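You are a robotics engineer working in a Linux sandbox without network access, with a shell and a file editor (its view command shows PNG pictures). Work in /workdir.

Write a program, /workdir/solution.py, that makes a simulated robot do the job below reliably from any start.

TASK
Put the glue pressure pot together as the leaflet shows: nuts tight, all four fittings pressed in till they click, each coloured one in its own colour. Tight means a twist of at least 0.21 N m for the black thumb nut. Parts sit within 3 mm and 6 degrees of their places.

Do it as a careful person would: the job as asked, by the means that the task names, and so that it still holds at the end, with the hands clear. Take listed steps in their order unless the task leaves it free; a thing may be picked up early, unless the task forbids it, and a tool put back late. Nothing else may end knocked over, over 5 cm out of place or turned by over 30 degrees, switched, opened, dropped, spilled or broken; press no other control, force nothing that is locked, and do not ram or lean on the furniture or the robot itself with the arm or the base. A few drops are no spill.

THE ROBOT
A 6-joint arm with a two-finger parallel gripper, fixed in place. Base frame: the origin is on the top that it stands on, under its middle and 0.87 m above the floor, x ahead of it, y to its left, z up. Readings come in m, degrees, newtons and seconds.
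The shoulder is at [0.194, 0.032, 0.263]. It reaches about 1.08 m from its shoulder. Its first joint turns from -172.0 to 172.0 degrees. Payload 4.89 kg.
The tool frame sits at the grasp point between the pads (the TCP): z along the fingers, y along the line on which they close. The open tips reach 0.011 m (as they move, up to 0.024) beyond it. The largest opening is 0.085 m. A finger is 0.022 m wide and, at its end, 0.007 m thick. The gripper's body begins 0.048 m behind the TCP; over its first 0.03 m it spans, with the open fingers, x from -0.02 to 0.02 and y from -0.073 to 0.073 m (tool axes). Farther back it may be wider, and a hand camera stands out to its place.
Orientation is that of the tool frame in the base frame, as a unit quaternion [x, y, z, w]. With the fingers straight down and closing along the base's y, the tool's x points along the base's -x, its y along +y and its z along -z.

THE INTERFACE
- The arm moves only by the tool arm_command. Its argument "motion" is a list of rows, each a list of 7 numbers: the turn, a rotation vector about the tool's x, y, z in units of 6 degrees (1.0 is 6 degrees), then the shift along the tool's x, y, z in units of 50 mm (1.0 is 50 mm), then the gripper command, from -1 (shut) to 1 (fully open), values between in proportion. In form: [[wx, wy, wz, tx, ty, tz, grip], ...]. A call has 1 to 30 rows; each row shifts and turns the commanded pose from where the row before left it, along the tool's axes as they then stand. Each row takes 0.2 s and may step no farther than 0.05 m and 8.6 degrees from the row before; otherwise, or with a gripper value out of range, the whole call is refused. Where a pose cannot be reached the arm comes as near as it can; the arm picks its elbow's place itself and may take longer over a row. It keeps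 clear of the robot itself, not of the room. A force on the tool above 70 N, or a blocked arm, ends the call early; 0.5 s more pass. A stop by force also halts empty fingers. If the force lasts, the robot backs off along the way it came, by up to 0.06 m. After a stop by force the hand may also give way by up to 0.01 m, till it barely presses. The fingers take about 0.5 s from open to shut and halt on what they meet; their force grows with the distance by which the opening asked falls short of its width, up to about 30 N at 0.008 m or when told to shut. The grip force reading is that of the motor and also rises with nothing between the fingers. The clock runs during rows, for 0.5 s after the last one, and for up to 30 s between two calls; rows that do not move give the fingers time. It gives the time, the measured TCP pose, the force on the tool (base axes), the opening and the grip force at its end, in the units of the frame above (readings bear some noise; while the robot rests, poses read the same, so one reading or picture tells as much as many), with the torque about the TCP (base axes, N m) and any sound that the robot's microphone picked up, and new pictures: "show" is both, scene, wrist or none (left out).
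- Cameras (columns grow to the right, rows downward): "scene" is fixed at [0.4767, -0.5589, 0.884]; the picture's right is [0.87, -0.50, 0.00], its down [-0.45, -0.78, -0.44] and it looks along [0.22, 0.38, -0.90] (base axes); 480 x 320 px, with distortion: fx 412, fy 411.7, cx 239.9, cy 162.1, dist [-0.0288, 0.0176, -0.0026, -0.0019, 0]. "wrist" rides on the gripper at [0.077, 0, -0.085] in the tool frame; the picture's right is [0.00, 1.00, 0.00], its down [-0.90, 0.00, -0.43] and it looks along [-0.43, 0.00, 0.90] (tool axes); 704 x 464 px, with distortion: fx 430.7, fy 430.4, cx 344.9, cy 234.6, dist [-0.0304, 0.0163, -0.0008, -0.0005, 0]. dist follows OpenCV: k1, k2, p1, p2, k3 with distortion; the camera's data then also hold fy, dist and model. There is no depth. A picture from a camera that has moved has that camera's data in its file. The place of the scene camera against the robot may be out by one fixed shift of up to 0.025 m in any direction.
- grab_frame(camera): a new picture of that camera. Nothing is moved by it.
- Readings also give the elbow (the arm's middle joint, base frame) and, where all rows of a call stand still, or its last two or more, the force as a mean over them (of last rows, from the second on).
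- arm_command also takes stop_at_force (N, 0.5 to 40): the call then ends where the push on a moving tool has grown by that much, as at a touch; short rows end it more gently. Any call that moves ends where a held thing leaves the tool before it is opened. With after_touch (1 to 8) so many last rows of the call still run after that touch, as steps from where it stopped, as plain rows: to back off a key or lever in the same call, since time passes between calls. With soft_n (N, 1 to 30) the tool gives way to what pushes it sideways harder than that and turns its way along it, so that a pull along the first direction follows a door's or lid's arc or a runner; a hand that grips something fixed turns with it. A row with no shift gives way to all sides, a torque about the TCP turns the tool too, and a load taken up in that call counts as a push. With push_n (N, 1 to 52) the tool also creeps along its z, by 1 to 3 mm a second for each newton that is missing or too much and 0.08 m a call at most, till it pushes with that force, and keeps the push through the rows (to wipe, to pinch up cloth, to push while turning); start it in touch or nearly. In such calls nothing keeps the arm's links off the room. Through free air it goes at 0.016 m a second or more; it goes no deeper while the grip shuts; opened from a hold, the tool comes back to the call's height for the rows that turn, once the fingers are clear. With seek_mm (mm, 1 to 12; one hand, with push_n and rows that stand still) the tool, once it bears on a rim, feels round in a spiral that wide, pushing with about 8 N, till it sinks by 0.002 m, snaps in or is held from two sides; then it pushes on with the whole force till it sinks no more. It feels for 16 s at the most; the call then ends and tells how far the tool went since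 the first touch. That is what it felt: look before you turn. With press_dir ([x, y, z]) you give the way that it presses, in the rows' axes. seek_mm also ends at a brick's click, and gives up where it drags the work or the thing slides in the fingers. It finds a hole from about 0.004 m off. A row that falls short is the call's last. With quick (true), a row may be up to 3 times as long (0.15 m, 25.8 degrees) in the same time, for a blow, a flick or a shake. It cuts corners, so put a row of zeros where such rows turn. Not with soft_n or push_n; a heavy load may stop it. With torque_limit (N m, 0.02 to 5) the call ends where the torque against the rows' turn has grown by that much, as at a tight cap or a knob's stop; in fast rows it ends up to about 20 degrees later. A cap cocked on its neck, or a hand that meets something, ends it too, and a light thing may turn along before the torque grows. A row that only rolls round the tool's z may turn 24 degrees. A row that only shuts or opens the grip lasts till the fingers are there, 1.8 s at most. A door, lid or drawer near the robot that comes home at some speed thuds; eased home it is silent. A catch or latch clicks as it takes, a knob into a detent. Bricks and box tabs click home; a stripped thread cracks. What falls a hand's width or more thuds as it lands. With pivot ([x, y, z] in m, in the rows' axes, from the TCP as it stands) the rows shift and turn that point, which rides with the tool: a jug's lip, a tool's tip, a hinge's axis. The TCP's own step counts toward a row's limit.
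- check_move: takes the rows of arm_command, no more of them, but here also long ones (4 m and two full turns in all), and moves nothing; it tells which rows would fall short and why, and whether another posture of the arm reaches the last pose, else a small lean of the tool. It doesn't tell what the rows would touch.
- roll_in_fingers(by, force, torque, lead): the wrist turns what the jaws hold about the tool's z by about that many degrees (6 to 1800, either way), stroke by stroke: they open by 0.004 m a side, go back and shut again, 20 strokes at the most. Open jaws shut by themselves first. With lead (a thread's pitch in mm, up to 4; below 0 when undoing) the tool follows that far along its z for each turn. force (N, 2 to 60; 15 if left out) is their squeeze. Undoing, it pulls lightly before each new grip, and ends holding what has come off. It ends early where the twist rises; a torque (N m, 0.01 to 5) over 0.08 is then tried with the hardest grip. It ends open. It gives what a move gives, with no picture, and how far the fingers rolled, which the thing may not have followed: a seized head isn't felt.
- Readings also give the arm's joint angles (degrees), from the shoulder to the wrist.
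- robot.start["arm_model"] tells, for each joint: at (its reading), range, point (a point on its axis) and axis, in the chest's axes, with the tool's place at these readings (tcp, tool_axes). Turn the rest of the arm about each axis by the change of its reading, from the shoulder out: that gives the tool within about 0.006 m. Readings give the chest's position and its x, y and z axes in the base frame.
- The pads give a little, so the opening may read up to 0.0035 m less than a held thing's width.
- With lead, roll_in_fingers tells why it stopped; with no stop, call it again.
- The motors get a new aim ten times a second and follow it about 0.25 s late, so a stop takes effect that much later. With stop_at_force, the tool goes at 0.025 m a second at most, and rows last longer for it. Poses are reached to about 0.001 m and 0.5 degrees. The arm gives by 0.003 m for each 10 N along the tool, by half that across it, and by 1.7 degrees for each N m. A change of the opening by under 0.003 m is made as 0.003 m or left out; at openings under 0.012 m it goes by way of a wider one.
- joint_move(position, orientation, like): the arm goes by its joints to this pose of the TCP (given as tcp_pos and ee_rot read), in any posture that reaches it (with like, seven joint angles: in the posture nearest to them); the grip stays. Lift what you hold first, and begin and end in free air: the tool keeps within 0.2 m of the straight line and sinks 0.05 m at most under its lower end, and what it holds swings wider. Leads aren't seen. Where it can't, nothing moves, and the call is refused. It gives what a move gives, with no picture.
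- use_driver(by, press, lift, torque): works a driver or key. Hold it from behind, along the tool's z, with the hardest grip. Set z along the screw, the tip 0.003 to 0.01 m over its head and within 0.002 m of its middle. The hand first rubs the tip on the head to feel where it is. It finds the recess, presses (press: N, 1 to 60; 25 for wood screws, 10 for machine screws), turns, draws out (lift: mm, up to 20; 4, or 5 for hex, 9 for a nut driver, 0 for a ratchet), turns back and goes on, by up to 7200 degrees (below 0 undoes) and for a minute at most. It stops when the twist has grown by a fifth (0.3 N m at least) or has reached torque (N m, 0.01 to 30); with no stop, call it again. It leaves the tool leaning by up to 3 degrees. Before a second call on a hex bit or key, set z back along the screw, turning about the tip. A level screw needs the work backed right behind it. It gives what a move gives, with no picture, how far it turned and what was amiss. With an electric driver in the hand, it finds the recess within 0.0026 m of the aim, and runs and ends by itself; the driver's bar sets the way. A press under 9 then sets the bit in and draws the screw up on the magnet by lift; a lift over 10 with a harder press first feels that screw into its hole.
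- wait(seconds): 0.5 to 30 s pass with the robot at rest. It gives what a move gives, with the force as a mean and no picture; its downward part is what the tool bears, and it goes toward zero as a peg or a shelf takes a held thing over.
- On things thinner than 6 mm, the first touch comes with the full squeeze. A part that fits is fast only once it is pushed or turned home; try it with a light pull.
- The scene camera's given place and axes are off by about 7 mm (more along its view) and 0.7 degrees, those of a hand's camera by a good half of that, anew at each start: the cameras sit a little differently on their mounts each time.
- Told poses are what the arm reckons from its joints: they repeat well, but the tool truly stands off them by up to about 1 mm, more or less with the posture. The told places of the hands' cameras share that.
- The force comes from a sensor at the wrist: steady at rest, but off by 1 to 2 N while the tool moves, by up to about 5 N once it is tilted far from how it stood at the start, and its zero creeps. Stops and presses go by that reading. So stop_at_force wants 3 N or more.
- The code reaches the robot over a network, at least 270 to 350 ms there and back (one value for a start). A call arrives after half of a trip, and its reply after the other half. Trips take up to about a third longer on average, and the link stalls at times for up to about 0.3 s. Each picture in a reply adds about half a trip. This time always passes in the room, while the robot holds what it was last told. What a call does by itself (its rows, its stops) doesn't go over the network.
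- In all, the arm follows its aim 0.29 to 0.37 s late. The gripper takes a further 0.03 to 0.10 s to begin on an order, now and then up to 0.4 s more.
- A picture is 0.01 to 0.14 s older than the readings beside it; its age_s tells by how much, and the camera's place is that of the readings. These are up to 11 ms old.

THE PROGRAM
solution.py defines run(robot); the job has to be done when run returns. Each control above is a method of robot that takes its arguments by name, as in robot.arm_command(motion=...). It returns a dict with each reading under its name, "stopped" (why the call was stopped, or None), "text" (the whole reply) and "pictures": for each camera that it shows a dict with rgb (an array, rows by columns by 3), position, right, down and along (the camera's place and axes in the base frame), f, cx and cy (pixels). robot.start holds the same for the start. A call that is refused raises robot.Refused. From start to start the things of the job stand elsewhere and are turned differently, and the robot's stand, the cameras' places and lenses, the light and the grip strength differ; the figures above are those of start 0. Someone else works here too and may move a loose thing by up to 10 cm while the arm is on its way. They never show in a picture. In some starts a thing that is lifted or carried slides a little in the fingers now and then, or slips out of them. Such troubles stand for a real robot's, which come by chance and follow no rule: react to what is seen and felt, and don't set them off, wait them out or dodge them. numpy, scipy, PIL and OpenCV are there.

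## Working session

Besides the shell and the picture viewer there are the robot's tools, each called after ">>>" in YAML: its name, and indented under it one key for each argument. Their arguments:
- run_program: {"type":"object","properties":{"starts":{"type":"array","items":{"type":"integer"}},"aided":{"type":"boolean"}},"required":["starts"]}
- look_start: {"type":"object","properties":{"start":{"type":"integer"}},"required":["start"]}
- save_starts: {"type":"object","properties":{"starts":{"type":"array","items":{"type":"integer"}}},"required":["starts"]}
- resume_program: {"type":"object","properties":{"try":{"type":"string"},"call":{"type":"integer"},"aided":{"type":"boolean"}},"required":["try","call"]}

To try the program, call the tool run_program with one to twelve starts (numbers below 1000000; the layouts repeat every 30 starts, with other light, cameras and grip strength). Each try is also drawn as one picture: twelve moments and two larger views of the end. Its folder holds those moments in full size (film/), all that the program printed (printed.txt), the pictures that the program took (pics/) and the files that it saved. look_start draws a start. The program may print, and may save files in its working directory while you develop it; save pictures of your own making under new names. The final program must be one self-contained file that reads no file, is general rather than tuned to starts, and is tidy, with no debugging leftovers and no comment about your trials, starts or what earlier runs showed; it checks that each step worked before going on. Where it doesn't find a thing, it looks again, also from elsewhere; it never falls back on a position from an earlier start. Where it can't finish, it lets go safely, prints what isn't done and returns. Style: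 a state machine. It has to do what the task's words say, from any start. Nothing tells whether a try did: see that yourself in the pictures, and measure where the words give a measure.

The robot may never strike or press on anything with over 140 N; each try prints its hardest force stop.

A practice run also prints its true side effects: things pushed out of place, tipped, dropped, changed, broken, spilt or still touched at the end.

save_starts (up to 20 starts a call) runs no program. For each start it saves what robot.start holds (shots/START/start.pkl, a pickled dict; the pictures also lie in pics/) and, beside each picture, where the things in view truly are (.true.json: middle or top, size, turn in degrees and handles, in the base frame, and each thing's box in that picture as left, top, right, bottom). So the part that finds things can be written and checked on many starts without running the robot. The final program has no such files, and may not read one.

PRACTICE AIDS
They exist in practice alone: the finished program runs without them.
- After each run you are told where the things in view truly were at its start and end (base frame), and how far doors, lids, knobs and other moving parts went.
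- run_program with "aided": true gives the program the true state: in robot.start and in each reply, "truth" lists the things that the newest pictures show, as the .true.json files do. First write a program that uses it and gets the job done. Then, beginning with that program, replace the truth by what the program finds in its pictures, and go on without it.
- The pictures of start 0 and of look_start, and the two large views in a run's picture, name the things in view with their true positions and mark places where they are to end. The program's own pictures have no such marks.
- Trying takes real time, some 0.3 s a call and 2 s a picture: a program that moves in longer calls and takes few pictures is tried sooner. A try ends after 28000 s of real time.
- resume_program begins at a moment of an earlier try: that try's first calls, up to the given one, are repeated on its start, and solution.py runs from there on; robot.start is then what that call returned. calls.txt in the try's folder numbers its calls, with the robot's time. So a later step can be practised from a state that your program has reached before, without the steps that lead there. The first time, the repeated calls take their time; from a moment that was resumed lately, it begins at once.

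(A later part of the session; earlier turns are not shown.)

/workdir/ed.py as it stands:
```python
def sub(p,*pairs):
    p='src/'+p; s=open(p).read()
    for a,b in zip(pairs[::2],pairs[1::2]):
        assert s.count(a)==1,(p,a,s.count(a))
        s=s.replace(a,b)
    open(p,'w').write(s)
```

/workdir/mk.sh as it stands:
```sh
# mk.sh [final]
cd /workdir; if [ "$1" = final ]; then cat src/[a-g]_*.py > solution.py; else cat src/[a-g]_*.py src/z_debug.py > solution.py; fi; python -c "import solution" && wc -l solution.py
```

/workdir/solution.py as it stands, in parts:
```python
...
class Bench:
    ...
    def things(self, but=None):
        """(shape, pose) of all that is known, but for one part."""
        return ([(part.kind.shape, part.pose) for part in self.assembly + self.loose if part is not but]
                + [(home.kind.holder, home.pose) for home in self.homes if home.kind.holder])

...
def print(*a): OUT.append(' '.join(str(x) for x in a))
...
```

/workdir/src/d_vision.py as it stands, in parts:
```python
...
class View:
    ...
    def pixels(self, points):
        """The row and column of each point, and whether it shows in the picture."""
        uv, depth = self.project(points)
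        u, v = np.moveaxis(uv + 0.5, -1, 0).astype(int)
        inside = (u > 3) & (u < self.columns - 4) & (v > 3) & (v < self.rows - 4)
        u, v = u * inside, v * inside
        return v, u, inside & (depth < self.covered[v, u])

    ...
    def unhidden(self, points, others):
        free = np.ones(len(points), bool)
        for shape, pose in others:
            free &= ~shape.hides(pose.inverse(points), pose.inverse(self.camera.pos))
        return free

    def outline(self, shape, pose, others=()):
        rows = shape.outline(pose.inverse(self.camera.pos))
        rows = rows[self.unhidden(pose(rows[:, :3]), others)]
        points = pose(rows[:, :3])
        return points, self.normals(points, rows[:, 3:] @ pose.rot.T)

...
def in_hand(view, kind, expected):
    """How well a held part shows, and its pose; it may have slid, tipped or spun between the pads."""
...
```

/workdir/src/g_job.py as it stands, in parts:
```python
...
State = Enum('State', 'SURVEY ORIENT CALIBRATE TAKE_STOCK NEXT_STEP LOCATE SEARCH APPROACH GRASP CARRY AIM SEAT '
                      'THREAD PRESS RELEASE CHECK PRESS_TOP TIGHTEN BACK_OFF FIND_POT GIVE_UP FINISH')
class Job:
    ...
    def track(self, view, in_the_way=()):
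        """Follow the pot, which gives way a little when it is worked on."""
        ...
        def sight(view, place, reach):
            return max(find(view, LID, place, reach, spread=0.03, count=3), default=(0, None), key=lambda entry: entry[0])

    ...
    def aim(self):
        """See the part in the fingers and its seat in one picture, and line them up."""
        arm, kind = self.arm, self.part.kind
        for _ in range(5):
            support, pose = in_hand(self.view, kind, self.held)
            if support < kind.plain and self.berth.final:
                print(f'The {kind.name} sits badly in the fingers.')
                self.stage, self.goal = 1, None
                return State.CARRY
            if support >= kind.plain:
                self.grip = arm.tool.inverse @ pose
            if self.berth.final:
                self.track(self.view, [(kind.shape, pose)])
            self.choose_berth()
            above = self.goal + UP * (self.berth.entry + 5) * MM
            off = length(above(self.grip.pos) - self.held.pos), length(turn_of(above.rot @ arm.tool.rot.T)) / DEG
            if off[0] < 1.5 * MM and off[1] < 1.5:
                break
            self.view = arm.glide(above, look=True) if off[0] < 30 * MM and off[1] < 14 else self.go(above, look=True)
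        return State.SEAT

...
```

```bash
cd /workdir && cat src/d_vision.py
```

```text
# ---------------------------------------------------------------- seeing

def ramp(value, low, high):
    return np.clip((value - low) / (high - low), 0, 1)


class View:
    """A picture without its distortion, with the camera's place and what the fingers cover."""

    def __init__(self, picture, mount=Pose(), tool=None, width=None):
        self.lens = np.array([[picture['f'], 0, picture['cx']], [0, picture['fy'], picture['cy']], [0, 0, 1]])
        self.rows, self.columns = picture['rgb'].shape[:2]
        maps = cv2.initUndistortRectifyMap(self.lens, np.array(picture['dist'], float), None, self.lens,
                                           (self.columns, self.rows), cv2.CV_32FC1)
        self.rgb = cv2.remap(picture['rgb'], *maps, cv2.INTER_CUBIC, borderMode=cv2.BORDER_REPLICATE)
        axes = np.array([picture[name] for name in ('right', 'down', 'along')]).T
        self.told = Pose(picture['position'], Rotation.from_matrix(axes).as_matrix())
        self.camera = self.told @ mount
        self.tool, self.width = tool, width

    @property
    def smooth(self):
        return cv2.GaussianBlur(self.rgb.astype(np.float32), (0, 0), 0.7)

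    @cached_property
    def shade(self):
        return np.sqrt(self.smooth + 8)

    @cached_property
    def edges(self):
        """For eight directions, how surely an edge runs across each pixel (0 to 1)."""
        dx, dy = (cv2.Sobel(self.shade, -1, *order, scale=1 / 8) for order in ((1, 0), (0, 1)))
        across = [np.linalg.norm(dx * math.cos(a) + dy * math.sin(a), axis=2) for a in np.arange(8) * math.pi / 8]
        sharp = [np.maximum(across[k] - across[k - 4] - 0.02, 0) for k in range(8)]
        return np.array([cv2.GaussianBlur(s / (s + 0.12), (0, 0), 0.8) for s in sharp], np.float16)

    @cached_property
    def tint(self):
        """The logarithms of red and of blue against green."""
        logs = np.log(self.smooth + 6)
        return logs[..., ::2] - logs[..., 1:2]

    @cached_property
    def colours(self):
        """How well each pixel fits each of the COLOURS (0 to 1)."""
        warm, cool, light = self.tint[..., 0], self.tint[..., 1], self.smooth.max(axis=2)
        light = light / np.percentile(light, 65)
        red, blue, yellow = ramp(warm + cool / 2, 0.2, 0.38), ramp(cool, 0.08, 0.2), ramp(-cool, 0.55, 0.75)
        grey = ramp(np.hypot(warm - 0.05, cool + 0.06), 0.3, 0.17)
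        return np.array([red, blue, yellow * (1 - red), ramp(-warm, 0.04, 0.14) * ramp(cool, -0.17, -0.08) * (1 - blue),
                         grey * ramp(light, 0.25, 0.45),
                         np.maximum(ramp(light, 0.48, 0.33), grey * ramp(light, 0.9, 0.68)) * (1 - red) * (1 - blue),
                         np.maximum(ramp(light, 0.9, 0.65), grey) * (1 - red) * (1 - blue)], np.float16)

    @cached_property
    def covered(self):
        """The depth from which on the fingers cover each pixel."""
        depth = np.full((self.rows, self.columns), np.inf, np.float32)
        if self.tool is not None:
            for box in finger_boxes(self.width):
                limits = np.reshape(box[:6], (3, 2)) + [-0.7, 0.7]
                corners = self.tool(np.stack(np.meshgrid(*limits), -1).reshape(-1, 3) * MM)
                mask = np.zeros(depth.shape, np.uint8)
                cv2.fillConvexPoly(mask, cv2.convexHull(self.project(corners)[0].round().astype(np.int32)), 1)
                v, u = np.nonzero(mask)
                rays = np.c_[u, v, np.ones(len(u))] @ (self.tool.rot.T @ self.camera.rot @ np.linalg.inv(self.lens)).T
                near = ((limits.T[:, None] * MM - self.tool.inverse(self.camera.pos)) / (rays + 1e-9)).min(0).max(1)
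                depth[v, u] = np.minimum(depth[v, u], near)
        return depth

    def project(self, points):
        local = (points - self.camera.pos) @ (self.camera.rot @ self.lens.T)
        depth = np.maximum(local[..., 2], 1e-3)
        return local[..., :2] / depth[..., None], depth

    def pixels(self, points):
        """The row and column of each point, and whether it shows in the picture."""
        uv, depth = self.project(points)
        u, v = np.moveaxis(uv + 0.5, -1, 0).astype(int)
        inside = (u > 3) & (u < self.columns - 4) & (v > 3) & (v < self.rows - 4)
        u, v = u * inside, v * inside
        return v, u, inside & (depth < self.covered[v, u])

    def normals(self, points, directions):
        along = unit(self.project(points + directions * 0.2 * MM)[0] - self.project(points)[0])
        return np.c_[along[:, 1], -along[:, 0]]

    def unhidden(self, points, others):
        free = np.ones(len(points), bool)
        for shape, pose in others:
            free &= ~shape.hides(pose.inverse(points), pose.inverse(self.camera.pos))
        return free

    def outline(self, shape, pose, others=()):
        rows = shape.outline(pose.inverse(self.camera.pos))
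        rows = rows[self.unhidden(pose(rows[:, :3]), others)]
        points = pose(rows[:, :3])
        return points, self.normals(points, rows[:, 3:] @ pose.rot.T)

    def rate(self, shape, pose, shifts=np.zeros((1, 3)), others=(), most=400, coloured=True):
        """How well the picture shows the shape at a pose, moved by each of the shifts (0 to 1)."""
        points, normals = self.outline(shape, pose, others)
        skin = shape.surface(pose.inverse(self.camera.pos))
        skin = skin[self.unhidden(pose(skin[:, :3]), others)]
        slants = np.round(np.arctan2(normals[:, 1], normals[:, 0]) / math.pi * 8).astype(int) % 8
        score = np.ones(len(shifts))
        cues = (self.edges, slants, points), (self.colours, skin[:, 6].astype(int), pose(skin[:, :3]))
        for maps, layers, spots in cues[:1 + coloured]:
            chosen = np.random.default_rng(0).permutation(len(spots))[:most]
            v, u, shows = self.pixels(spots[chosen] + shifts[:, None])
            score *= (maps[layers[chosen], v, u] * shows).sum(1, dtype=np.float32) / np.maximum(shows.sum(1), 0.6 * len(chosen) + 1)
        return score

    def credit(self, kind, pose, others=()):
        """The rating of a part at a pose, less where its colour carries on all round it or its room is taken."""
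        taken = sum(shape.contains(at.inverse(pose(kind.shape.bulk))).mean() for shape, at in others)
        ring = disc(1, 0.125)
        ring = ring[np.linalg.norm(ring, axis=1) > 0.87] @ self.camera.rot.T * 1.75 * kind.size * MM + pose(np.array(kind.patch) * MM)
        v, u, shows = self.pixels(ring)
        unknown = shows & self.unhidden(2 * ring - self.camera.pos, others)
        halo = (self.colours[COLOURS.index(kind.colour)][v, u] * unknown).sum(dtype=float) / max(shows.sum(), 1)
        return float(self.rate(kind.shape, pose, others=others)[0]) * (1 - halo) * ramp(taken, 0.28, 0.08)

    def match(self, shape, pose, window, others=()):
        """Outline points, how far off the picture's edge is at each (px), its weight, and px per m of movement."""
        points, normals = self.outline(shape, pose, others)
        shows = self.pixels(points)[2]
        points, normals = points[shows], normals[shows]
        if not len(points):
            return points, np.zeros(0), np.zeros(0), points
        uv, depth = self.project(points)
        steps = np.arange(-window - 1, window + 1.1, 0.5)
        line = (uv[:, None] + normals[:, None] * steps[:, None]).astype(np.float32)
        profile = cv2.remap(self.shade, line, None, cv2.INTER_CUBIC, borderMode=cv2.BORDER_REPLICATE)
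        slope = np.linalg.norm(profile[:, 2:] - profile[:, :-2], axis=2)
        left, middle, right = slope[:, :-2], slope[:, 1:-1], slope[:, 2:]
        strength = middle ** 2 / (middle ** 2 + 0.2) * (middle >= left) * (middle > right)
        best = np.arange(len(uv)), np.argmax(strength * np.exp(-0.7 * (steps[2:-2] / window) ** 2), axis=1)
        offset = steps[2:-2][best[1]] + 0.25 * ((left - right) / np.minimum(left - 2 * middle + right, -1e-6))[best].clip(-1, 1)
        gain = np.c_[normals, -(normals * uv).sum(1)] @ self.lens @ self.camera.rot.T / depth[:, None]
        return points, offset, strength[best], gain

    def support(self, shape, pose, others=()):
        """For each point of the outline that shows, how surely an edge lies on it (0 to 1)."""
        _, offset, weight, _ = self.match(shape, pose, 3, others)
        return np.r_[weight * np.exp(-(offset / 1.2) ** 2), 0]


def spots(view, kind, centre, reach, count):
    """Rays toward the likeliest patches of a part's colour that are within reach of a place."""
    shrink = max(1.0, kind.size * MM * view.lens[0, 0] / view.project(centre)[1] / 3)
    colour = np.float32(view.colours[COLOURS.index(kind.colour)] * np.isinf(view.covered))
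    colour = cv2.resize(colour, None, fx=1 / shrink, fy=1 / shrink, interpolation=cv2.INTER_AREA)
    stands_out = np.subtract(*(cv2.GaussianBlur(colour, (0, 0), blur, borderType=cv2.BORDER_CONSTANT) for blur in (2.2, 6)))
    v, u = np.nonzero((stands_out == cv2.dilate(stands_out, np.ones((5, 5)))) & (stands_out > 0.012))
    rays = unit(np.c_[(u + 0.5) * shrink, (v + 0.5) * shrink, np.ones(len(u))] @ np.linalg.inv(view.lens).T) @ view.camera.rot.T
    near = (np.linalg.norm(np.cross(rays, centre - view.camera.pos), axis=1) < reach) & (rays[:, 2] < -0.3)
    return rays[near][np.argsort(-stands_out[v, u][near])[:count]]


def ranked(entries):
    return sorted(entries, key=lambda entry: -entry[0])


def attitudes(kind, tilt):
    """Orientations to try for a part that rests with this tilt."""
    step = min(15, 0.35 / kind.shape.radius, kind.period / 4 or 1)
    yaws = range(0, 360, 15) if tilt % 180 else np.arange(0, kind.period or 1, step)
    return [about_z(yaw) @ turn([0, tilt * DEG, 0]) for yaw in yaws]


def settle(view, shape, pose, across, along, others=(), most=150, coloured=True):
    """The best-rated pose within a distance across the line of sight and another along it, with its rating."""
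    sight = pose(shape.middle) - view.camera.pos
    pixel = length(sight) / view.lens[0, 0]
    deeper = length(sight) * 3 * pixel / shape.radius
    depths = np.arange(-(along // deeper), along // deeper + 1) * deeper
    shifts = disc(across, max(1.5 * pixel, across / 16)) @ turn(align(UP, -unit(sight))).T
    shifts = (shifts + depths[:, None, None] * unit(sight)).reshape(-1, 3)
    scores = view.rate(shape, pose, shifts, others, most, coloured)
    return scores.max(), pose + shifts[scores.argmax()]


def find(view, kind, place, reach, spread=12 * MM, tilts=(0,), others=(), count=5):
    """(rating, pose) for parts of a kind that rest within reach of a place and about at its height, best first."""
    shape, patch, found = kind.shape, np.array(kind.patch) * MM, []
    doubt = patch[2] / 2 if max(tilts) else 0
    for ray in spots(view, kind, place + UP * (patch[2] - doubt), reach + kind.size * MM + doubt, count):
        def placed(rot):
            height = place[2] + ((patch - shape.hull) @ rot[2]).max()
            pose = Pose(view.camera.pos + ray * (height - view.camera.pos[2]) / ray[2] - rot @ patch, rot)
            return settle(view, shape, pose, 0.8 * kind.size * MM, spread, others, 80)

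        trials = [trial for tilt in tilts for trial in ranked(map(placed, attitudes(kind, tilt)))[:1 + 3 // len(tilts)]]
        for _, pose in ranked(trials)[:6]:
            pose = settle(view, shape, pose, kind.size * MM / 8, 10 * MM, others)[1]
            lean = 0.01 if pose.tilt % 180 < 1 else 6
            pose = fit([view], shape, pose, (3, 3, 1.5, lean, lean, 6), others)
            found.append((view.credit(kind, pose, others), pose))
    return ranked(found)


def comb(view, kind, place, reach, others):
    """The same for upright parts on something of their own colour, where no patch gives them away."""
    poses = [settle(view, kind.shape, Pose(place + offset), 12 * MM, 0, others)[1] for offset in disc(reach, 15 * MM)]
    return ranked((view.credit(kind, pose, others), pose) for pose in poses)[:2]


def distinct(kind, found):
    """Of these (rating, pose), the best one at each place, best first."""
    kept = []
    for rating, pose in ranked(found):
        if all(length((pose(kind.shape.middle) - other(kind.shape.middle))[:2]) > 1.5 * kind.shape.radius for _, other in kept):
            kept.append((rating, pose))
    return kept


def triangulate(views, kind, pose, others=()):
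    """(rating, pose) for a part that one of the views has shown, going by all views that it lies in."""
    shape = kind.shape
    views = [view for view in views if view.pixels(pose(shape.hull))[2].mean() > 0.7
             and view.unhidden(pose(shape.hull), others).mean() > 0.5]
    if not views:
        return 0.0, pose
    sight = unit(pose(shape.middle) - max(views, key=lambda view: view.rate(shape, pose)[0]).camera.pos)
    shifts = (disc(2 * MM, MM)[:, None] + np.arange(-16, 16.1, 1)[:, None] * sight * MM).reshape(-1, 3)
    pose += shifts[sum(view.rate(shape, pose, shifts, others, 150) for view in views).argmax()]
    lean = 0.01 if min(pose.tilt, 180 - pose.tilt) < 1 else 6
    pose = fit(views, shape, pose, (3, 3, 3, lean, lean, 6), others, windows=(3, 2, 2, 1.5, 1.5))
    return np.mean([view.credit(kind, pose, others) for view in views]), pose


def rock(views, kind, best, others):
    """Tip a (rating, pose) this way and that, and keep what fits the views clearly better."""
    for angle in (14, 14, 7, 7):
        tipped = [best[1].turned(heading(way) * angle * DEG, best[1](kind.shape.middle)) for way in range(0, 360, 45)]
        rating, pose = ranked(triangulate(views, kind, pose, others) for pose in tipped)[0]
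        best = (rating, pose) if rating > 1.1 * best[0] else best
    return best


def identify(views, lead, stray, others):
    """(rating, pose) for the part at or near a lead. Of poses that fit alike, it takes that which accounts for more edges."""
    def evidence(entry):
        return entry[0] * math.sqrt(sum(view.pixels(view.outline(kind.shape, entry[1], others)[0])[2].sum() for view in views))

    kind = lead.kind
    tilts = kind.tilts if stray else (0,)
    poses = [pose for view in views
             for _, pose in find(view, kind, lead.foot, 0.03, tilts=tilts, others=others, count=3)[:2 + len(tilts) // 3]]
    best = max((triangulate(views, kind, pose, others) for pose in poses + [lead.pose]), key=evidence)
    if not (stray and best[0]):
        return best
    best = rock(views, kind, best, others)
    flipped = best[1].turned(heading(bearing_of(best[1].axis) + 90) * math.pi, best[1](kind.shape.middle))
    return max(best, triangulate(views, kind, flipped, others), key=evidence) if 180 in kind.rests else best


def needle_yaw(view, pose):
    """The yaw of an upright gauge, told by its red needle."""
    lines = list(itertools.product(range(360), np.arange(-1.5, 1.6, 0.25)))
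    points = np.array([np.c_[4:13, [aside] * 9, [43] * 9] @ about_z(angle).T for angle, aside in lines]) * MM
    redness = cv2.remap(view.tint, view.project(pose.pos + points)[0].astype(np.float32), None, cv2.INTER_LINEAR)[..., 0]
    return lines[redness.mean(axis=1).argmax()][0] - NEEDLE


def twist(view, shape, pose, others=()):
    """The small spin about its own axis with which a part's outline fits best, in degrees."""
    return max(range(-25, 26), key=lambda spin: view.rate(shape, pose.spun(spin), others=others, coloured=False)[0])


def in_hand(view, kind, expected):
    """How well a held part shows, and its pose; it may have slid, tipped or spun between the pads."""
    found = [slid(view, kind, expected)]
    if kind is LID:
        spin = wrap(found[0][1].yaw + twist(view, kind.shape, found[0][1]) - expected.yaw)
        found.append(slid(view, kind, expected.spun(spin)))
    return max(found, key=lambda entry: entry[0])


def slid(view, kind, expected):
    """The same, for a part that has spun but little."""
    shape, tool, trials = kind.shape, view.tool, []
    pads = tool(UP * (tip(view.width) - 6 * MM))
    slides = np.stack(np.meshgrid(np.arange(-14, 14.1, 0.5), 0, np.arange(-4, 16, 0.5)), -1).reshape(-1, 3)
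    droops = np.arange(-6, 10, 1.5) * np.sign(tool.inverse(expected.pos)[1]) if kind is GASKET else [0]
    spins = np.arange(-2, 3) * kind.period / 5 if 0 < kind.period < 100 else [0]
    for angle in np.arange(-18, 19, 2 if shape.radius > 0.03 else 3):
        poses = [expected.turned(tool.rot @ [droop * DEG, angle * DEG, 0], pads).spun(spin)
                 for droop in droops for spin in spins]
        scores = np.array([view.rate(shape, pose, slides @ tool.rot.T * MM, most=120, coloured=False) for pose in poses])
        scores *= 1 - 0.008 * np.linalg.norm(slides, axis=1)
        which, slide = np.unravel_index(scores.argmax(), scores.shape)
        trials.append(poses[which] + tool.rot @ slides[slide] * MM)
    rated = []
    for pose in trials + [expected]:
        slack = (1.5, 0.5, 1.5, 3 if kind is GASKET else 1, 2, 3)
        pose = fit([view], shape, pose, slack, axes=tool.rot, expected=expected, windows=(5, 4, 3, 2, 2))
        support = view.support(shape, pose)
        moved = length(pose(shape.middle) - expected(shape.middle)) / MM + length(align(pose.axis, expected.axis)) / DEG
        rated.append(((support - 0.25).sum() * (1 - 0.06 * math.log(1 + moved / 2)), support.mean(), pose))
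    return max(rated, key=lambda entry: entry[0])[1:]


def equations(views, shape, pose, centre, window, others):
    """Weighted edge offsets, and how they change with the part's pose and with the camera's mount."""
    rows = []
    for view in views:
        points, offset, weight, gain = view.match(shape, pose, window, others)
        weight = np.sqrt(weight / (1 + (offset / (0.35 * window)) ** 2) ** 2)
        mount = -np.c_[gain @ view.camera.rot, np.cross(points - view.camera.pos, gain) @ view.camera.rot]
        rows.append(np.c_[offset, gain, np.cross(points - centre, gain), mount] * weight[:, None])
    rows = np.concatenate(rows)
    return rows[:, 0], rows[:, 1:7], rows[:, 7:]


def fit(views, shape, pose, slack, others=(), axes=np.eye(3), expected=None, windows=(4, 3, 2, 2, 1.5, 1.5)):
    """The pose that lays the outline on the pictures' edges; slack is its usual error (mm, degrees) along the axes."""
    scale = np.kron(np.eye(2), axes) * (np.array(slack) * np.repeat([MM, DEG], 3))
    expected = expected or pose
    for window in windows:
        centre = pose(shape.middle)
        moved = np.linalg.solve(scale, np.r_[centre - expected(shape.middle), align(expected.axis, pose.axis)])
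        pull = 4 / (1 + (moved / 3) ** 2)
        offset, change, _ = equations(views, shape, pose, centre, window, others)
        change = change @ scale
        step = scale @ np.linalg.solve(change.T @ change + np.diag(pull), change.T @ offset - pull * moved)
        pose = pose.turned(step[3:], centre) + step[:3]
    return pose


def calibrate(views, shape, pose, mount, windows):
    """The camera's true place on the hand, and the pose of a level part that all the views show."""
    for window in windows:
        for view in views:
            view.camera = view.told @ mount
        offset, change, remount = equations(views, shape, pose, pose.pos, window, ())
        step = np.linalg.lstsq(np.c_[change[:, [0, 1, 2, 5]], remount], offset, rcond=None)[0]
        pose = pose.turned(UP * step[3], pose.pos) + step[:3]
        mount = mount @ Pose(step[4:7], turn(step[7:]))
    return mount, pose
```

```bash
cd /workdir && cat src/e_arm.py src/f_bench.py
```

```text
# ---------------------------------------------------------------- moving

class Setback(Exception):
    """Something did not go as planned; the step has to be taken up again."""


class Kinematics:
    """Tells which poses the arm reaches, and with which joint angles (radians)."""
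    MARGIN = np.array([3, 3, 10, 5, 3, 8]) * DEG

    def __init__(self, start):
        model = start['arm_model']
        self.used = np.any(model['axis'], axis=1)
        self.zero, self.limits = np.radians(model['at'])[self.used], np.radians(model['range'])[self.used]
        self.points = np.array(model['point'])[self.used] + start['chest position']
        self.axes = unit(np.array(model['axis'], float)[self.used])
        self.tool = Pose(np.add(model['tcp'], start['chest position']),
                         Rotation.from_matrix(np.transpose(model['tool_axes'])).as_matrix())

    def bearing(self, place):
        return bearing_of(place - self.points[0])

    def forward(self, joints):
        link, points, axes = Pose(), [], []
        for point, axis, angle in zip(self.points, self.axes, joints - self.zero):
            points.append(link(point))
            axes.append(link.rot @ axis)
            link = link @ Pose().turned(axis * angle, point)
        return link @ self.tool, np.array(points), np.array(axes)

    def spine(self, joints):
        """Points along the middle of the forearm and the wrist."""
        _, points, axes = self.forward(joints)
        bend = points[4] + axes[4] * (axes[4] @ (points[5] - points[4]))
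        chain = [*points[2:5], bend, points[5]]
        return np.concatenate([np.linspace(a, b, 7) for a, b in zip(chain, chain[1:])])

    def solve(self, goal):
        """The joint angles for a pose, with the elbow up, or None if it is out of reach."""
        swing = (self.bearing(goal.pos) - self.bearing(self.tool.pos)) * DEG
        roll = swing - (split(goal.rot)[0] - split(self.tool.rot)[0]) * DEG
        joints = np.r_[self.zero[0] + swing, np.array([40, 95, 140]) * DEG, self.zero[4], self.zero[5] + roll]
        for _ in range(20):
            tool, points, axes = self.forward(joints)
            error = np.r_[goal.pos - tool.pos, 0.3 * cv2.Rodrigues(goal.rot @ tool.rot.T)[0].ravel()]
            if length(error) < 0.3 * MM:
                joints[5] = wrap(joints[5], 2 * math.pi)
                inside = (joints > self.limits[:, 0] + self.MARGIN) & (joints < self.limits[:, 1] - self.MARGIN)
                return joints if inside.all() else None
            change = np.r_[np.cross(axes, tool.pos - points).T, 0.3 * axes.T]
            step = np.linalg.solve(change.T @ change + 1e-5 * np.eye(6), change.T @ error)
            joints += step * min(1.0, 0.4 / np.abs(step).max())
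            joints[2] = max(joints[2], self.limits[2, 0])
        return None


def between(start, goal, pace=0.04):
    """The poses of a straight move, one to a row."""
    swing = turn_of(goal.rot @ start.rot.T)
    count = max(1, math.ceil(length(goal.pos - start.pos) / pace), math.ceil(length(swing) / (7.6 * DEG)))
    return [Pose(start.pos + (goal.pos - start.pos) * share, turn(swing * share) @ start.rot)
            for share in np.arange(1, count + 1) / count]


class Arm:
    def __init__(self, robot):
        self.robot, self.kinematics, self.mount = robot, Kinematics(robot.start), Pose()
        self.opening, self.holding, self.clicked = WIDEST, 0.0, False
        self.read(robot.start)

    def read(self, reply):
        """Take in a reply, and notice if what the fingers held is gone."""
        self.reply, self.width = reply, reply['gripper_width']
        self.tool = Pose(reply['tcp_pos'], Rotation.from_quat(reply['ee_rot']).as_matrix())
        self.joints = np.radians(reply['joint angles'])[self.kinematics.used]
        self.clicked |= any(line.startswith('heard') and ('snap' in line or 'click' in line)
                            for line in reply['text'].splitlines())
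        if self.holding and (self.width < self.holding / 2 or 'left the tool' in (reply['stopped'] or '')):
            self.holding = 0.0
            raise Setback('the part slipped out of the fingers')
        return reply

    def follow(self, poses, show='none', **options):
        """Pass through poses, one to a row. Tells whether something stopped the arm."""
        while poses:
            poses = between(self.tool, poses[0]) + poses[1:]
            chain, poses = [self.tool] + poses[:30], poses[30:]
            steps = [a.inverse @ b for a, b in zip(chain, chain[1:])]
            rows = [np.r_[turn_of(step.rot) / DEG / 6, step.pos / 0.05, 2 * self.opening / WIDEST - 1].tolist() for step in steps]
            self.read(self.robot.arm_command(motion=rows, show='none' if poses else show, **options))
            if self.reply['stopped'] or length(self.tool.pos - chain[-1].pos) > 25 * MM:
                return bool(self.reply['stopped'])
        return False

    def arrive(self, poses, look):
        """Pass through poses and make sure of the last; gives the camera's view from there if asked."""
        for way in (poses, poses[-1:]):
            stopped = self.follow(way + way[-1:] * (3 if look else 1), 'wrist' if look else 'none')
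            short = length(self.tool.pos - way[-1].pos)
            if stopped or short > 25 * MM:
                break
            if short < 5 * MM:
                return View(self.reply['pictures']['wrist'], self.mount, self.tool, self.width) if look else None
        raise Setback('the arm did not get where it was going')

    def glide(self, goal, look=False):
        return self.arrive(between(self.tool, goal, 0.02), look)

    def travel(self, goal, points, tubes, look=False):
        """Go up, across and down to a pose, as low as the points on the tool can pass over the tubes."""
        (yaw, lean), (goal_yaw, goal_lean) = split(self.tool.rot), split(goal.rot)
        joints = self.kinematics.solve(goal)
        if joints is None:
            raise Setback('a pose is out of reach')
        unwound = ((joints - self.joints) @ [1, 0, 0, 0, 0, -1]) / DEG
        swing = unwound + wrap(goal_yaw - yaw - unwound)
        count = math.ceil(max(length(goal.pos - self.tool.pos) / 0.03, math.hypot(swing, length(goal_lean - lean) / DEG) / 7, 1))
        way = [Pose(self.tool.pos + (goal.pos - self.tool.pos) * share,
                    turn(lean + (goal_lean - lean) * share) @ hand(yaw + swing * share))
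               for share in np.linspace(0, 1, count + 1)]
        levels = np.array([pose.pos[2] + headroom(pose(points), tubes) for pose in way])
        levels = np.minimum(np.maximum.accumulate(levels), np.maximum.accumulate(levels[::-1])[::-1])
        way = [pose + UP * (level - pose.pos[2]) for pose, level in zip(way, levels)]
        across = [pose for a, b in zip(way, way[1:]) for pose in between(a, b)]
        return self.arrive(between(self.tool, way[0], 0.025) + way[:1] + across + way[-1:] + between(way[-1], goal, 0.025), look)

    def feel(self, goal, force, pace=3 * MM):
        """Move up or down to a pose until the push grows by this force. Tells whether it did."""
        start = goal + UP * (self.tool.pos[2] - goal.pos[2])
        return self.follow([start] + between(start, goal, pace), stop_at_force=force)

    def grip(self, opening):
        self.opening = opening
        self.follow([self.tool] * 2)

    def let_go(self, opening):
        self.holding = 0.0
        self.grip(opening)

    def seek(self, way):
        """Feel round for the hole or the stud that the held part has just missed."""
        self.follow([self.tool] * 3, push_n=8, seek_mm=4, press_dir=(way @ self.tool.rot).tolist())

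    def screw(self, degrees, pose):
        """Turn a held nut down about its own axis in one stroke, under a light push."""
        local = self.tool.inverse @ pose
        rows = [[*(-local.axis * 8 / 6).tolist(), 0, 0, 0, -1]] * round(degrees / 8)
        self.read(self.robot.arm_command(motion=rows, show='none', pivot=local.pos.tolist(), push_n=5,
                                         press_dir=(-local.axis).tolist(), soft_n=2, torque_limit=0.15))

    def roll(self, degrees, torque):
        """Run a nut down stroke by stroke. Gives the degrees rolled, and whether the twist reached the torque."""
        reply = self.read(self.robot.roll_in_fingers(by=degrees, force=20, torque=torque, lead=THREAD))
        self.opening = self.width
        return abs(reply['fingers rolled']), 'torque asked for' in (reply['stopped'] or '')


# ---------------------------------------------------------------- what stands on the bench

@dataclass(eq=False)
class Part:
    kind: Kind
    pose: Pose

    @property
    def middle(self):
        return self.pose(self.kind.shape.middle)

    @property
    def foot(self):
        """The point under its middle, on what it rests on."""
        return np.r_[self.middle[:2], self.pose(self.kind.shape.hull)[:, 2].min()]

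    @property
    def top(self):
        return self.pose(self.kind.shape.hull)[:, 2].max()


def towers(shape, pose, skirt):
    """Upright tubes that enclose a shape, and reach down below its pieces by the skirt."""
    if pose.tilt > 10:
        middle, hull = pose(shape.middle), pose(shape.hull)
        return [[*middle[:2], 0, np.linalg.norm((hull - middle)[:, :2], axis=1).max(), -9, hull[:, 2].max()]]
    tops = pose(shape.table[:, [0, 1, 5]])
    return np.c_[tops[:, :2], shape.table[:, 2:4], pose.pos[2] + shape.table[:, 4] - skirt, tops[:, 2]]


class Bench:
    def __init__(self, floor):
        self.floor = floor                  # the level of the boards
        self.pot = None
        self.fitted = []                    # parts, posed in the pot's frame
        self.loose = []
        self.homes = []                     # the loose parts as they first stood
        self.leaflet = np.zeros((0, 6))

    @property
    def assembly(self):
        return [Part(POT, self.pot)] + [Part(part.kind, self.pot @ part.pose) for part in self.fitted] if self.pot else []

    @property
    def base(self):
        """The part that tells best where the pot is: the lid once it is on, else the pot itself."""
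        return next((part for part in self.assembly if part.kind is LID), Part(POT, self.pot))

    def move_base(self, pose):
        self.pot = (pose @ self.base.pose.inverse @ self.pot).level

    def things(self, but=None):
        """(shape, pose) of all that is known, but for one part."""
        return ([(part.kind.shape, part.pose) for part in self.assembly + self.loose if part is not but]
                + [(home.kind.holder, home.pose) for home in self.homes if home.kind.holder])

    def around(self, place, reach=0.12, but=None):
        return [(shape, pose) for shape, pose in self.things(but) if length((pose.pos - place)[:2]) < reach + shape.radius]

    def tubes(self, floor=None, but=None, skirt=9.0):
        """All that the hand has to keep clear of, coming from above."""
        ground = [[0, 0, 0, 9, -9, self.floor if floor is None else floor]]
        return np.concatenate([ground, self.leaflet, *(towers(*thing, skirt) for thing in self.things(but))])

    def way_out(self, points):
        """The level shift that takes points out from under the lugs of the pot."""
        local = points - self.pot.pos if self.pot else np.zeros((0, 3))
        radial = np.hypot(local[:, 0], local[:, 1])
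        under = local[(local[:, 2] < 95 * MM) & (radial > 52 * MM) & (radial < 92 * MM)] * [1, 1, 0]
        if not len(under):
            return np.zeros(3)
        way = unit(under.mean(0))
        return way * (95 * MM - (under @ way).min())

    def ledges(self, views, part):
        """Tubes on the wood round a part that lies lower than the boards, for that may be the edge of one."""
        cells = np.r_[part.middle[:2], self.floor] + disc(0.056, 4 * MM)
        seen, wooden = np.zeros(len(cells), bool), np.full(len(cells), part.foot[2] < self.floor - 4 * MM)
        for view in views:
            v, u, shows = view.pixels(cells)
            shows &= view.unhidden(cells, self.around(part.middle))
            seen, wooden = seen | shows, wooden & ((view.tint[v, u, 0] > 0) | ~shows)
        return np.reshape([[x, y, 0, 2.5 * MM, -9, z] for x, y, z in cells[seen & wooden]], (-1, 6))

    def note(self, kind, pose):
        """Enter a loose part, in place of any of its kind that was known there."""
        part = Part(kind, pose)
        self.loose = [other for other in self.loose
                      if other.kind is not kind or length(other.middle - part.middle) > 1.5 * kind.shape.radius] + [part]
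        return part

    def take_stock(self, views, kind, count):
        """Enter the parts of a kind that the views agree on best."""
        self.loose = [part for part in self.loose if part.kind is not kind]
        place, others = np.r_[self.pot.pos[:2], self.floor], self.things()
        leads = [pose for view in views for rating, pose in distinct(kind, find(view, kind, place, 0.6, count=count + 3))
                 if rating > 0.6 * kind.sure and all(length((pose.pos - at.pos)[:2]) > shape.radius for shape, at in others)]
        agreed = distinct(kind, [triangulate(views, kind, pose, others) for pose in leads])
        return len([self.note(kind, pose) for rating, pose in agreed[:count] if rating > 0.6 * kind.sure])

    def map_leaflet(self, views, paper):
        """Fence off the largest patch of the bench that has the tint of paper in every view of it."""
        line = np.arange(-0.7, 0.7, 0.02)
        cells = self.pot.pos + np.stack(np.meshgrid(line, line, [0.0]), -1)[:, :, 0]
        seen, pale = np.zeros(cells.shape[:2], bool), np.ones(cells.shape[:2], bool)
        for view in views:
            v, u, shows = view.pixels(cells)
            share = cv2.blur((np.linalg.norm(view.tint - paper, axis=2) < 0.13).astype(np.float32), (15, 15))
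            seen, pale = seen | shows, pale & ((share[v, u] > 0.3) | ~shows)
        count, labels, sizes, _ = cv2.connectedComponentsWithStats((seen & pale).astype(np.uint8), connectivity=4)
        if count > 1 and sizes[1:, 4].max() > 80:
            patch = (labels == 1 + sizes[1:, 4].argmax()).astype(np.uint8)
            depth = cv2.distanceTransform(cv2.morphologyEx(patch, cv2.MORPH_CLOSE, np.ones((3, 3))), cv2.DIST_L2, 3) * 0.02
            self.leaflet = np.array([[*cell[:2], 0, 0.015, -9, cell[2] + min(LEAFLET_HEIGHT, 3 * inside)]
                                     for cell, inside in zip(cells[depth > 0], depth[depth > 0])])


# ---------------------------------------------------------------- choosing how to hold a part

STEEPEST = 62
HOVER = 12 * MM
LINK_RADIUS = 55 * MM


@dataclass(frozen=True)
class Berth:
    """A place to bring a part to. Lengths are in mm."""
    pose: Pose
    entry: float = 0    # how far above it the part has to be in line
    drop: float = 0     # from how far above it the part may be let go
    tilt: float = 0     # by how many degrees its top leans toward the pose's yaw
    final: bool = False


def cramp(gap):
    """What a narrow gap costs, as against degrees of lean."""
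    return math.inf if gap < 1.0 * MM else max(0.0, 6 - gap / MM) ** 2


def hover(tool, points, part):
    """The pose from which the hand comes straight down over a part."""
    return tool + UP * (part.top + HOVER - tool(points)[:, 2].min())


def grasps(part):
    """(cost, tool pose) for the ways to hold a part between the pads, with the finger tips off what it rests on."""
    kind, pose, lowest = part.kind, part.pose, part.foot[2] + 1.5 * MM
    if 20 < pose.tilt < 160:
        pitch = 90 if abs(pose.tilt - 90) < 6 and kind is not RISER else 180
        yaws = bearing_of(pose.axis) + np.arange(0, 360, pitch)
        rolls = [pose.axis * angle * DEG for angle in range(-60, 61, 12)]
    else:
        pitch = kind.period if 0 < kind.period < 100 else 15
        yaws, rolls = pose.yaw + np.arange(pitch / 2, 360, pitch), [align(UP * np.sign(pose.axis[2]), pose.axis)]
    for yaw, lean, roll in itertools.product(yaws, range(-60, 49, 4), rolls):
        rot, rolled = turn(roll) @ hand(yaw, lean), abs(roll @ pose.axis) > DEG
        span = kind.span(Pose(rot=rot.T @ pose.rot))
        endwise, end = span == kind.shape.height, tip(span)
        if endwise and rolled or abs(rot[2, 1]) > 0.5 or slant(rot) > STEEPEST:
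            continue
        place = part.middle if endwise else pose(UP * kind.hold * MM)
        corners = [[x, y, end] for x in (-11 * MM, 11 * MM) for y in (-span / 2 - 14 * MM, span / 2 + 14 * MM)]
        upward = unit(UP - rot[:, 1] * rot[2, 1])
        for side, (shift, spare) in itertools.product({kind.aside, -kind.aside}, ((0, 0), (5, 0), (-5, 0), (0, 6))):
            tool = Pose(place + rot @ [shift * MM, side * MM, kind.reach * MM - end], rot)
            sunk = lowest + spare * MM - tool(corners)[:, 2].min()
            if sunk > 0 and lean and not shift:
                tool += rot[:, 0] * np.clip(sunk / rot[2, 0], -7 * MM, 7 * MM)
                sunk -= 7 * MM * abs(rot[2, 0])
            tool += upward * max(sunk, 0) / upward[2]
            if not (shift or spare or rolled) or tool.inverse(place)[2] < end - 1.5 * MM:
                yield slant(rot) + 15 * endwise + 2 * (abs(shift) + spare) + 30 * abs(rot[2, 1]), tool


def placings(kind, grip, berth):
    """(cost, pose) for the ways to turn a part, held as grip tells, at a berth."""
    rot = hand(0) @ grip.rot
    yaw = bearing_of(rot[:, 2])
    rot = turn(align(rot[:, 2], about_z(yaw) @ turn([0, berth.tilt * DEG, 0]) @ UP)) @ rot
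    yaw = yaw if berth.tilt else Pose(rot=rot).yaw
    for spin in range(0, 360, 360 if kind is LID else 15):
        turned = about_z(berth.pose.yaw + spin - yaw) @ rot
        askew = berth.final and spin % (360 if kind is GAUGE else kind.period or 15) > 0
        yield (4 * (berth.tilt - kind.rests[1]) + 0.4 * abs(wrap(spin)) if berth.tilt else 40 * askew,
               Pose(berth.pose.pos - Part(kind, Pose(rot=turned)).foot, turned))


class Planner:
    def __init__(self, bench, kinematics):
        self.bench, self.kinematics = bench, kinematics

    def posture(self, tool):
        """The joint angles for a pose, or None if the arm does not get there or would touch something."""
        within = length((tool(UP * -0.2) - self.kinematics.points[0])[:2]) < 1.0
        joints = self.kinematics.solve(tool) if within else None
        stand = [*self.kinematics.points[0, :2], 0, 0.175, -9, 0.11]
        padded = np.r_[self.bench.tubes(), [stand]] * [1, 1, 0, 1, 1, 1] + [0, 0, 0, LINK_RADIUS, 0, LINK_RADIUS]
        return joints if joints is not None and clearance(self.kinematics.spine(joints), padded) > 0 else None

    def placing(self, kind, grip, berths, tool, but=None, steady=0.02):
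        """(cost, berth, pose of the part) for the best way to bring it to one of the berths, or None."""
        options, best = [], (math.inf,)
        for berth in berths:
            for cost, pose in placings(kind, grip, berth):
                goal = pose @ grip.inverse
                lean = slant(goal.rot)
                if lean > (12 if berth.final and kind is NUT else STEEPEST):
                    break
                cost += lean + steady * length(turn_of(goal.rot @ tool.rot.T)) / DEG + 30 * length(goal.pos - tool.pos)
                options.append((cost, berth, pose, goal))
        tubes = self.bench.tubes(but=but) if options else None
        for cost, berth, pose, goal in sorted(options, key=lambda option: option[0]):
            if cost >= best[0]:
                break
            points = goal(hand_points(kind.loosened(grip)))
            cost += cramp(clearance(points + UP * berth.drop * MM, tubes))
            if cost < best[0] and not berth.final:
                cost += 2 * max(0, tubes[0, 5] - points[:, 2].min()) / MM
                cost += cramp(clearance((pose + UP * (berth.entry + 6 * bool(berth.entry)) * MM)(kind.shape.hull), tubes[1:]))
            joints = self.posture(goal) if cost < best[0] else None
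            if joints is not None and not (berth.final and kind is NUT and joints[5] > self.kinematics.limits[5, 1] - 255 * DEG):
                best = cost, berth, pose
        return best if best[0] < math.inf else None

    def grasp(self, part, berths, shunned, ledges):
        """The best tool pose to take a part with so that it can be brought to one of the berths, or None."""
        kind, bench, best, onward = part.kind, self.bench, (math.inf, None), {}
        outward, ground = self.kinematics.bearing(part.middle), part.foot[2] - 6 * MM
        towering, overhanging = bench.tubes(ground, part), bench.tubes(ground, part, part.top - ground + HOVER)
        options = [(cost + 0.04 * abs(wrap(split(tool.rot)[0] - outward))
                    + 60 * sum(abs(tool.rot[:, 1] @ line) > 0.9 for line in shunned), tool) for cost, tool in grasps(part)]
        for cost, tool in sorted(options, key=lambda option: option[0]):
            if cost >= best[0]:
                break
            grip = tool.inverse @ part.pose
            points = hand_points(kind.spread(grip))
            cost += cramp(clearance(tool(points), overhanging))
            if cost < best[0]:
                above = hover(tool, points, part)(points)
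                cost += cramp(min(clearance(grip.inverse(points), kind.shape.table),
                                  clearance(above + bench.way_out(above), towering)))
            if cost < best[0] and len(ledges):
                cost += min(30, cramp(clearance(tool(points), ledges) + 3 * MM))
            if cost < best[0] and self.posture(tool) is not None:
                alike = tuple(np.r_[grip.rot.ravel(), 100 * grip.pos].round(1) if berths[0].final else grip.axis.round(1))
                if alike not in onward:
                    onward[alike] = self.placing(kind, grip, berths, tool, part)
                if onward[alike] and cost + onward[alike][0] / 2 < best[0]:
                    best = cost + onward[alike][0] / 2, tool
        return best[1]

    def viewpoint(self, target, yaw, distance, lean, points):
        """A free pose from which the camera sees the target, as near as can be to the one asked for."""
        outward, tubes = self.kinematics.bearing(target), self.bench.tubes() * [1, 1, 0, 1, 1, 1]
        for farther, outward_lean, swing in itertools.product((1, 1.25, 1.6), (0, 10, 20, 30, 40, -10), (0, 20, -20, 40, -40)):
            rot = turn(heading(outward - 90) * outward_lean * DEG) @ hand(outward + yaw + swing, lean)
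            tool = Pose(target - rot @ (SIGHT * distance * farther + CAMERA), rot)
            free = clearance(tool(points), tubes) > 15 * MM and not self.bench.way_out(tool(points)).any()
            if free and self.posture(tool) is not None:
                return tool
        raise Setback('there is no free place to look from')
```

```bash
cd /workdir && cat src/z_debug.py t_aim.py; ls runs | tail -20
```

```text
# ================================================================ development wrapper
import pickle, time, traceback, builtins
NM = {'pot':'pressure pot','strainer':'glue strainer','gasket':'lid gasket','lid':'pressure pot lid','washer':'thick washer','thumb nut':'black thumb nut',
      'blue regulator':'blue air regulator','black gauge':'black pressure gauge','red valve':'red safety valve','riser pipe':'brass riser pipe'}
DROP = {} and dict(strainer=.6, gasket=.6, lid=.4, washer=.5, nut=.5, pipe=.7, regulator=.7, gauge=.7, valve=.7)
T0 = time.time(); LOG = []; TRUTH = {}; OUT = []; DBG = dict(state='', n=0, dropped=[])
def print(*a): OUT.append(' '.join(str(x) for x in a))
class Spy:
    def __init__(s, r):
        s.r, s.start, s.Refused = r, r.start, r.Refused
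        s.keep('start', {}, r.start)
    def keep(s, name, kw, rep):
        e = dict(rep); e['pictures'] = {k: dict(c, rgb=cv2.imencode('.png', c['rgb'])[1]) for k, c in (rep.get('pictures') or {}).items()}
        LOG.append(dict(call=name, kw=kw, tag=DBG['state'], name=DBG.get('kind'), reply=e))
        for n in {t['name'] for t in rep.get('truth') or []}: TRUTH[n] = [t for t in rep['truth'] if t['name'] == n]
    def __getattr__(s, name):
        def f(**kw):
            job = DBG['job']
            assert len(LOG) < 620 and time.time() - T0 < 3300, 'test cap'
            if DROP and name == 'arm_command' and DBG['state'] == 'carry' and job.step not in DBG['dropped']:
                DBG['dropped'].append(job.step)
                if DBG['rng'].random() < DROP.get(job.step.kind.name.split()[-1], 0):
                    rows = [list(r) for r in kw['motion'][:min(len(kw['motion']), int(DBG['rng'].integers(7, 12)))]]
                    for r in rows[-2:]: r[6] = min(1.0, 2 * (job.arm.holding + 8 * MM) / WIDEST - 1)
                    s.keep(name, dict(motion=rows), s.r.arm_command(motion=rows, show='none'))
                    kw = dict(motion=[[0] * 6 + [-1]] * 3, show='both')
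                    print('Forced drop of the', job.step.kind.name)
            rep = getattr(s.r, name)(**kw); s.keep(name, kw, rep)
            tx = [l[:60] for l in rep['text'].split('\n') if l.startswith(('heard', 'the tool went'))]
            if name != 'arm_command': print('      roll', rep.get('fingers rolled'), rep['stopped'], rep['wrist_torque'], rep['wrist_force'], *tx)
            elif tx or 'push_n' in kw or (rep['stopped'] and 'as much as' not in rep['stopped']): print('      ', *tx, str(rep['stopped'])[:70], rep['wrist_force'])
            return rep
        return f
def err(kind, pose):
    T = TRUTH.get(NM[kind.name])
    if not T: return ''
    c = pose(kind.shape.middle - heading(270) * {'pot': .0095, 'lid': .012}.get(kind.name, 0))
    t = min(T, key=lambda t: length(c - t['centre']))
    return 'err %s tilt %.0f/%s yaw %.0f' % (((c - t['centre']) / MM).round(1), pose.tilt, t['tilt'], wrap(pose.yaw - t['yaw'], kind.period or 360))
def spy_on(name):
    inner = getattr(Job, name)
    def outer(s):
        DBG['state'] = name; DBG['kind'] = s.steps[0].kind.name if s.steps else None; t0 = time.process_time(); n0 = len(LOG); x = ''
        try:
            nxt = inner(s); p = s.part
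            if name in ('survey', 'orient', 'take_stock', 'find_pot'): x = err(POT, s.bench.pot) + ' leaflet %d' % len(s.bench.leaflet)
            if name == 'take_stock': x += ''.join('\n      %s %s' % (q.kind.name, err(q.kind, q.pose)) for q in s.bench.loose)
            if name == 'calibrate': x = 'floor %.1f MOUNT %s' % (s.bench.floor / MM, np.r_[s.arm.mount.pos, turn_of(s.arm.mount.rot)].round(5).tolist())
            if name in ('locate', 'search', 'approach') and p: x = '%s %s' % (p.middle.round(3), err(p.kind, p.pose))
            if name == 'approach': x += ' stage %d yaw %.0f lean %.0f' % (s.stage, split(s.goal.rot)[0], slant(s.goal.rot))
            if name == 'grasp': x = 'w %.1f grip %.0f' % (s.arm.width / MM, s.arm.reply['grasp_force'])
            if name == 'aim' and s.goal: x = 'held %s | pot %s | yaw %.0f lean %.0f' % (err(p.kind, s.held), err(POT, s.bench.pot), split(s.goal.rot)[0], slant(s.goal.rot))
            if name in ('seat', 'thread', 'press'): x = 'at %s F %s' % (((s.held.pos - s.goal(s.grip.pos)) / MM).round(1), s.arm.reply['wrist_force'])
            if name == 'check':
                x = 'miss %s %s' % (min(((p.pose.pos - k.pose.pos) / MM for k in STEPS if k.kind is p.kind), key=length).round(1), err(p.kind, s.bench.pot @ p.pose))
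            return nxt
        finally:
            if name not in ('next_step', 'back_off', 'carry', 'release'): print('%-9s %-8s #%d t%.0f c%.1f %s %s' % (name, (DBG['kind'] or '').split()[-1:] and DBG['kind'].split()[-1], len(LOG) - 1, s.arm.reply['t'], time.process_time() - t0, ' '.join(NOTES), x))
            NOTES.clear()
    setattr(Job, name, outer)
NOTES = []; SALT = 2
_give_up = Job.give_up
def give_up(s):
    nxt = _give_up(s)
    if DROP and s.steps and s.step.kind is not LID and s.bench.homes and s.fallback is not State.TIGHTEN:
        print('Skipped the', s.step.kind.name); s.rise(); kind = s.steps.pop(0).kind
        if kind in (WASHER, NUT): s.tightened = True; s.steps = [k for k in s.steps if k.kind not in (NUT, WASHER)]
        return State.NEXT_STEP
    return nxt
Job.give_up = give_up
_next_step = Job.next_step
def next_step(s):
    if DROP and s.steps and DBG['rng'].random() < 0.12:
        print('Forced shift of the pot'); s.bench.pot = s.bench.pot.spun(DBG['rng'].normal() * 5) + heading(DBG['rng'].uniform(0, 360)) * 0.022
    return _next_step(s)
Job.next_step = next_step
for st in State: spy_on(st.name.lower())
def noting(name, fmt, states):
    inner = globals()[name]
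    def outer(*a, **k):
        r = inner(*a, **k)
        if DBG['state'] in states: NOTES.append(fmt(r))
        return r
    globals()[name] = outer
noting('identify', lambda r: 'r%.2f' % r[0], ('locate',))
noting('in_hand', lambda r: 'h%.2f' % r[0], ('aim',))
_support = View.support
def support(s, shape, pose, others=()):
    r = _support(s, shape, pose, others)
    if len(others) or DBG['state'] in ('approach', 'calibrate'): NOTES.append('s%.2f' % r.mean())
    return r
View.support = support
def run(robot):
    np.set_printoptions(suppress=True)
    try:
        DBG['rng'] = np.random.default_rng(int(abs(robot.start['tcp_pos'][0]) * 1e4 + robot.start['pictures']['scene']['rgb'].sum()) + SALT)
        DBG['job'] = job = Job(Spy(robot)); job.run()
        DBG['state'] = 'end'; job.arm.follow([job.arm.tool], 'both')
    except Exception:
        print(traceback.format_exc())
    finally:
        pickle.dump(LOG, open('log.pkl', 'wb'))
        open('out.txt', 'w').write('\n'.join(OUT) + '\n')
        builtins.print('\n'.join(l[:70] for l in OUT if l[:1].isupper())[-250:])
from rv import *
for run in sys.argv[1:]:
    L=load(run); M=mount_of(run,L); groups=[]
    for i,e in enumerate(L):
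        if e['tag']=='grasp': groups.append([]) if not groups or groups[-1] else None
        if e['tag'] in('carry','aim') and 'wrist' in e['reply']['pictures']: groups[-1].append(i)
    out=[]
    for g in groups:
        if not g: continue
        kind=[x for x in NM.values() if x.name==L[g[0]]['name']][0]
        if not truths(L[g[0]],POT) and not truths(L[g[0]],LID): continue
        b=Bench(-.122); b.pot=tpose([t for e in L[:g[0]+1] for t in truths(e,POT)][-1]); n=[s.kind for s in STEPS].index(kind)
        b.fitted=[Part(s.kind,s.pose+UP*(-7.8*MM*(s.kind is NUT))) for s in STEPS[:n]]; others=b.things(); o=[]
        for i in g:
            v=mk(L[i],M); T=truths(L[i],kind)
            if not T: o.append('?'); continue
            p=tpose(min(T,key=lambda t:length(t['centre']-v.tool.pos))); a=v.outline(kind.shape,p)[0]; a=a[v.pixels(a)[2]]
            o.append('%.2f'%v.unhidden(a,others).mean())
        if min(x for x in o)<'0.95': out.append(kind.name.split()[-1]+' '+' '.join(o))
    print(run,' | '.join(out))
021_start10
021_start11
021_start12
021_start19
021_start5
021_start7
022_start14
022_start15
022_start16
022_start17
022_start6
022_start9
023_start22
023_start23
023_start24
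023_start25
023_start26
023_start27
023_start28
023_start29
```

```bash
cd /workdir && cat ed.py && python - <<'EOF'
from ed import sub
sub('d_vision.py', '''    def rate(self, shape, pose, shifts''', '''    def exposed(self, shape, pose, others):
        """The share of a shape's outline in the picture that the others leave in sight."""
        points = self.outline(shape, pose)[0]
        return np.r_[self.unhidden(points[self.pixels(points)[2]], others), True].mean()

    def rate(self, shape, pose, shifts''')
sub('g_job.py', '''            support, pose = in_hand(self.view, kind, self.held)
            if support < kind.plain and self.berth.final:
                print(f'The {kind.name} sits badly in the fingers.')
                self.stage, self.goal = 1, None
                return State.CARRY
            if support >= kind.plain:
                self.grip = arm.tool.inverse @ pose
            if self.berth.final:
                self.track(self.view, [(kind.shape, pose)])
''', '''            if self.view.exposed(kind.shape, self.held, self.bench.things()) > 0.7:
                support, pose = in_hand(self.view, kind, self.held)
                if support >= kind.plain:
                    self.grip = arm.tool.inverse @ pose
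                elif self.berth.final:
                    print(f'The {kind.name} sits badly in the fingers.')
                    self.stage, self.goal = 1, None
                    return State.CARRY
            if self.berth.final:
                self.track(self.view, [(kind.shape, self.held)])
''')
EOF
sh mk.sh final; awk 'length>125{print FILENAME":"FNR": "length}' src/[a-g]_*.py; python -m pyflakes solution.py 2>&1 | head
```

```text
def sub(p,*pairs):
    p='src/'+p; s=open(p).read()
    for a,b in zip(pairs[::2],pairs[1::2]):
        assert s.count(a)==1,(p,a,s.count(a))
        s=s.replace(a,b)
    open(p,'w').write(s)
1727 solution.py
src/c_shapes.py:118: 127
src/c_shapes.py:169: 134
src/c_shapes.py:205: 129
src/d_vision.py:116: 132
src/d_vision.py:123: 134
src/d_vision.py:144: 128
src/d_vision.py:161: 128
src/d_vision.py:218: 128
src/d_vision.py:248: 126
src/d_vision.py:250: 127
src/e_arm.py:89: 130
src/e_arm.py:117: 129
src/e_arm.py:125: 129
src/f_bench.py:219: 126
src/f_bench.py:221: 129
src/f_bench.py:255: 127
src/g_job.py:123: 128
src/g_job.py:144: 140
src/g_job.py:155: 131
src/g_job.py:159: 134
src/g_job.py:177: 131
src/g_job.py:218: 133
src/g_job.py:247: 131
src/g_job.py:302: 142
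src/g_job.py:536: 147
python3.13: No module named pyflakes
```

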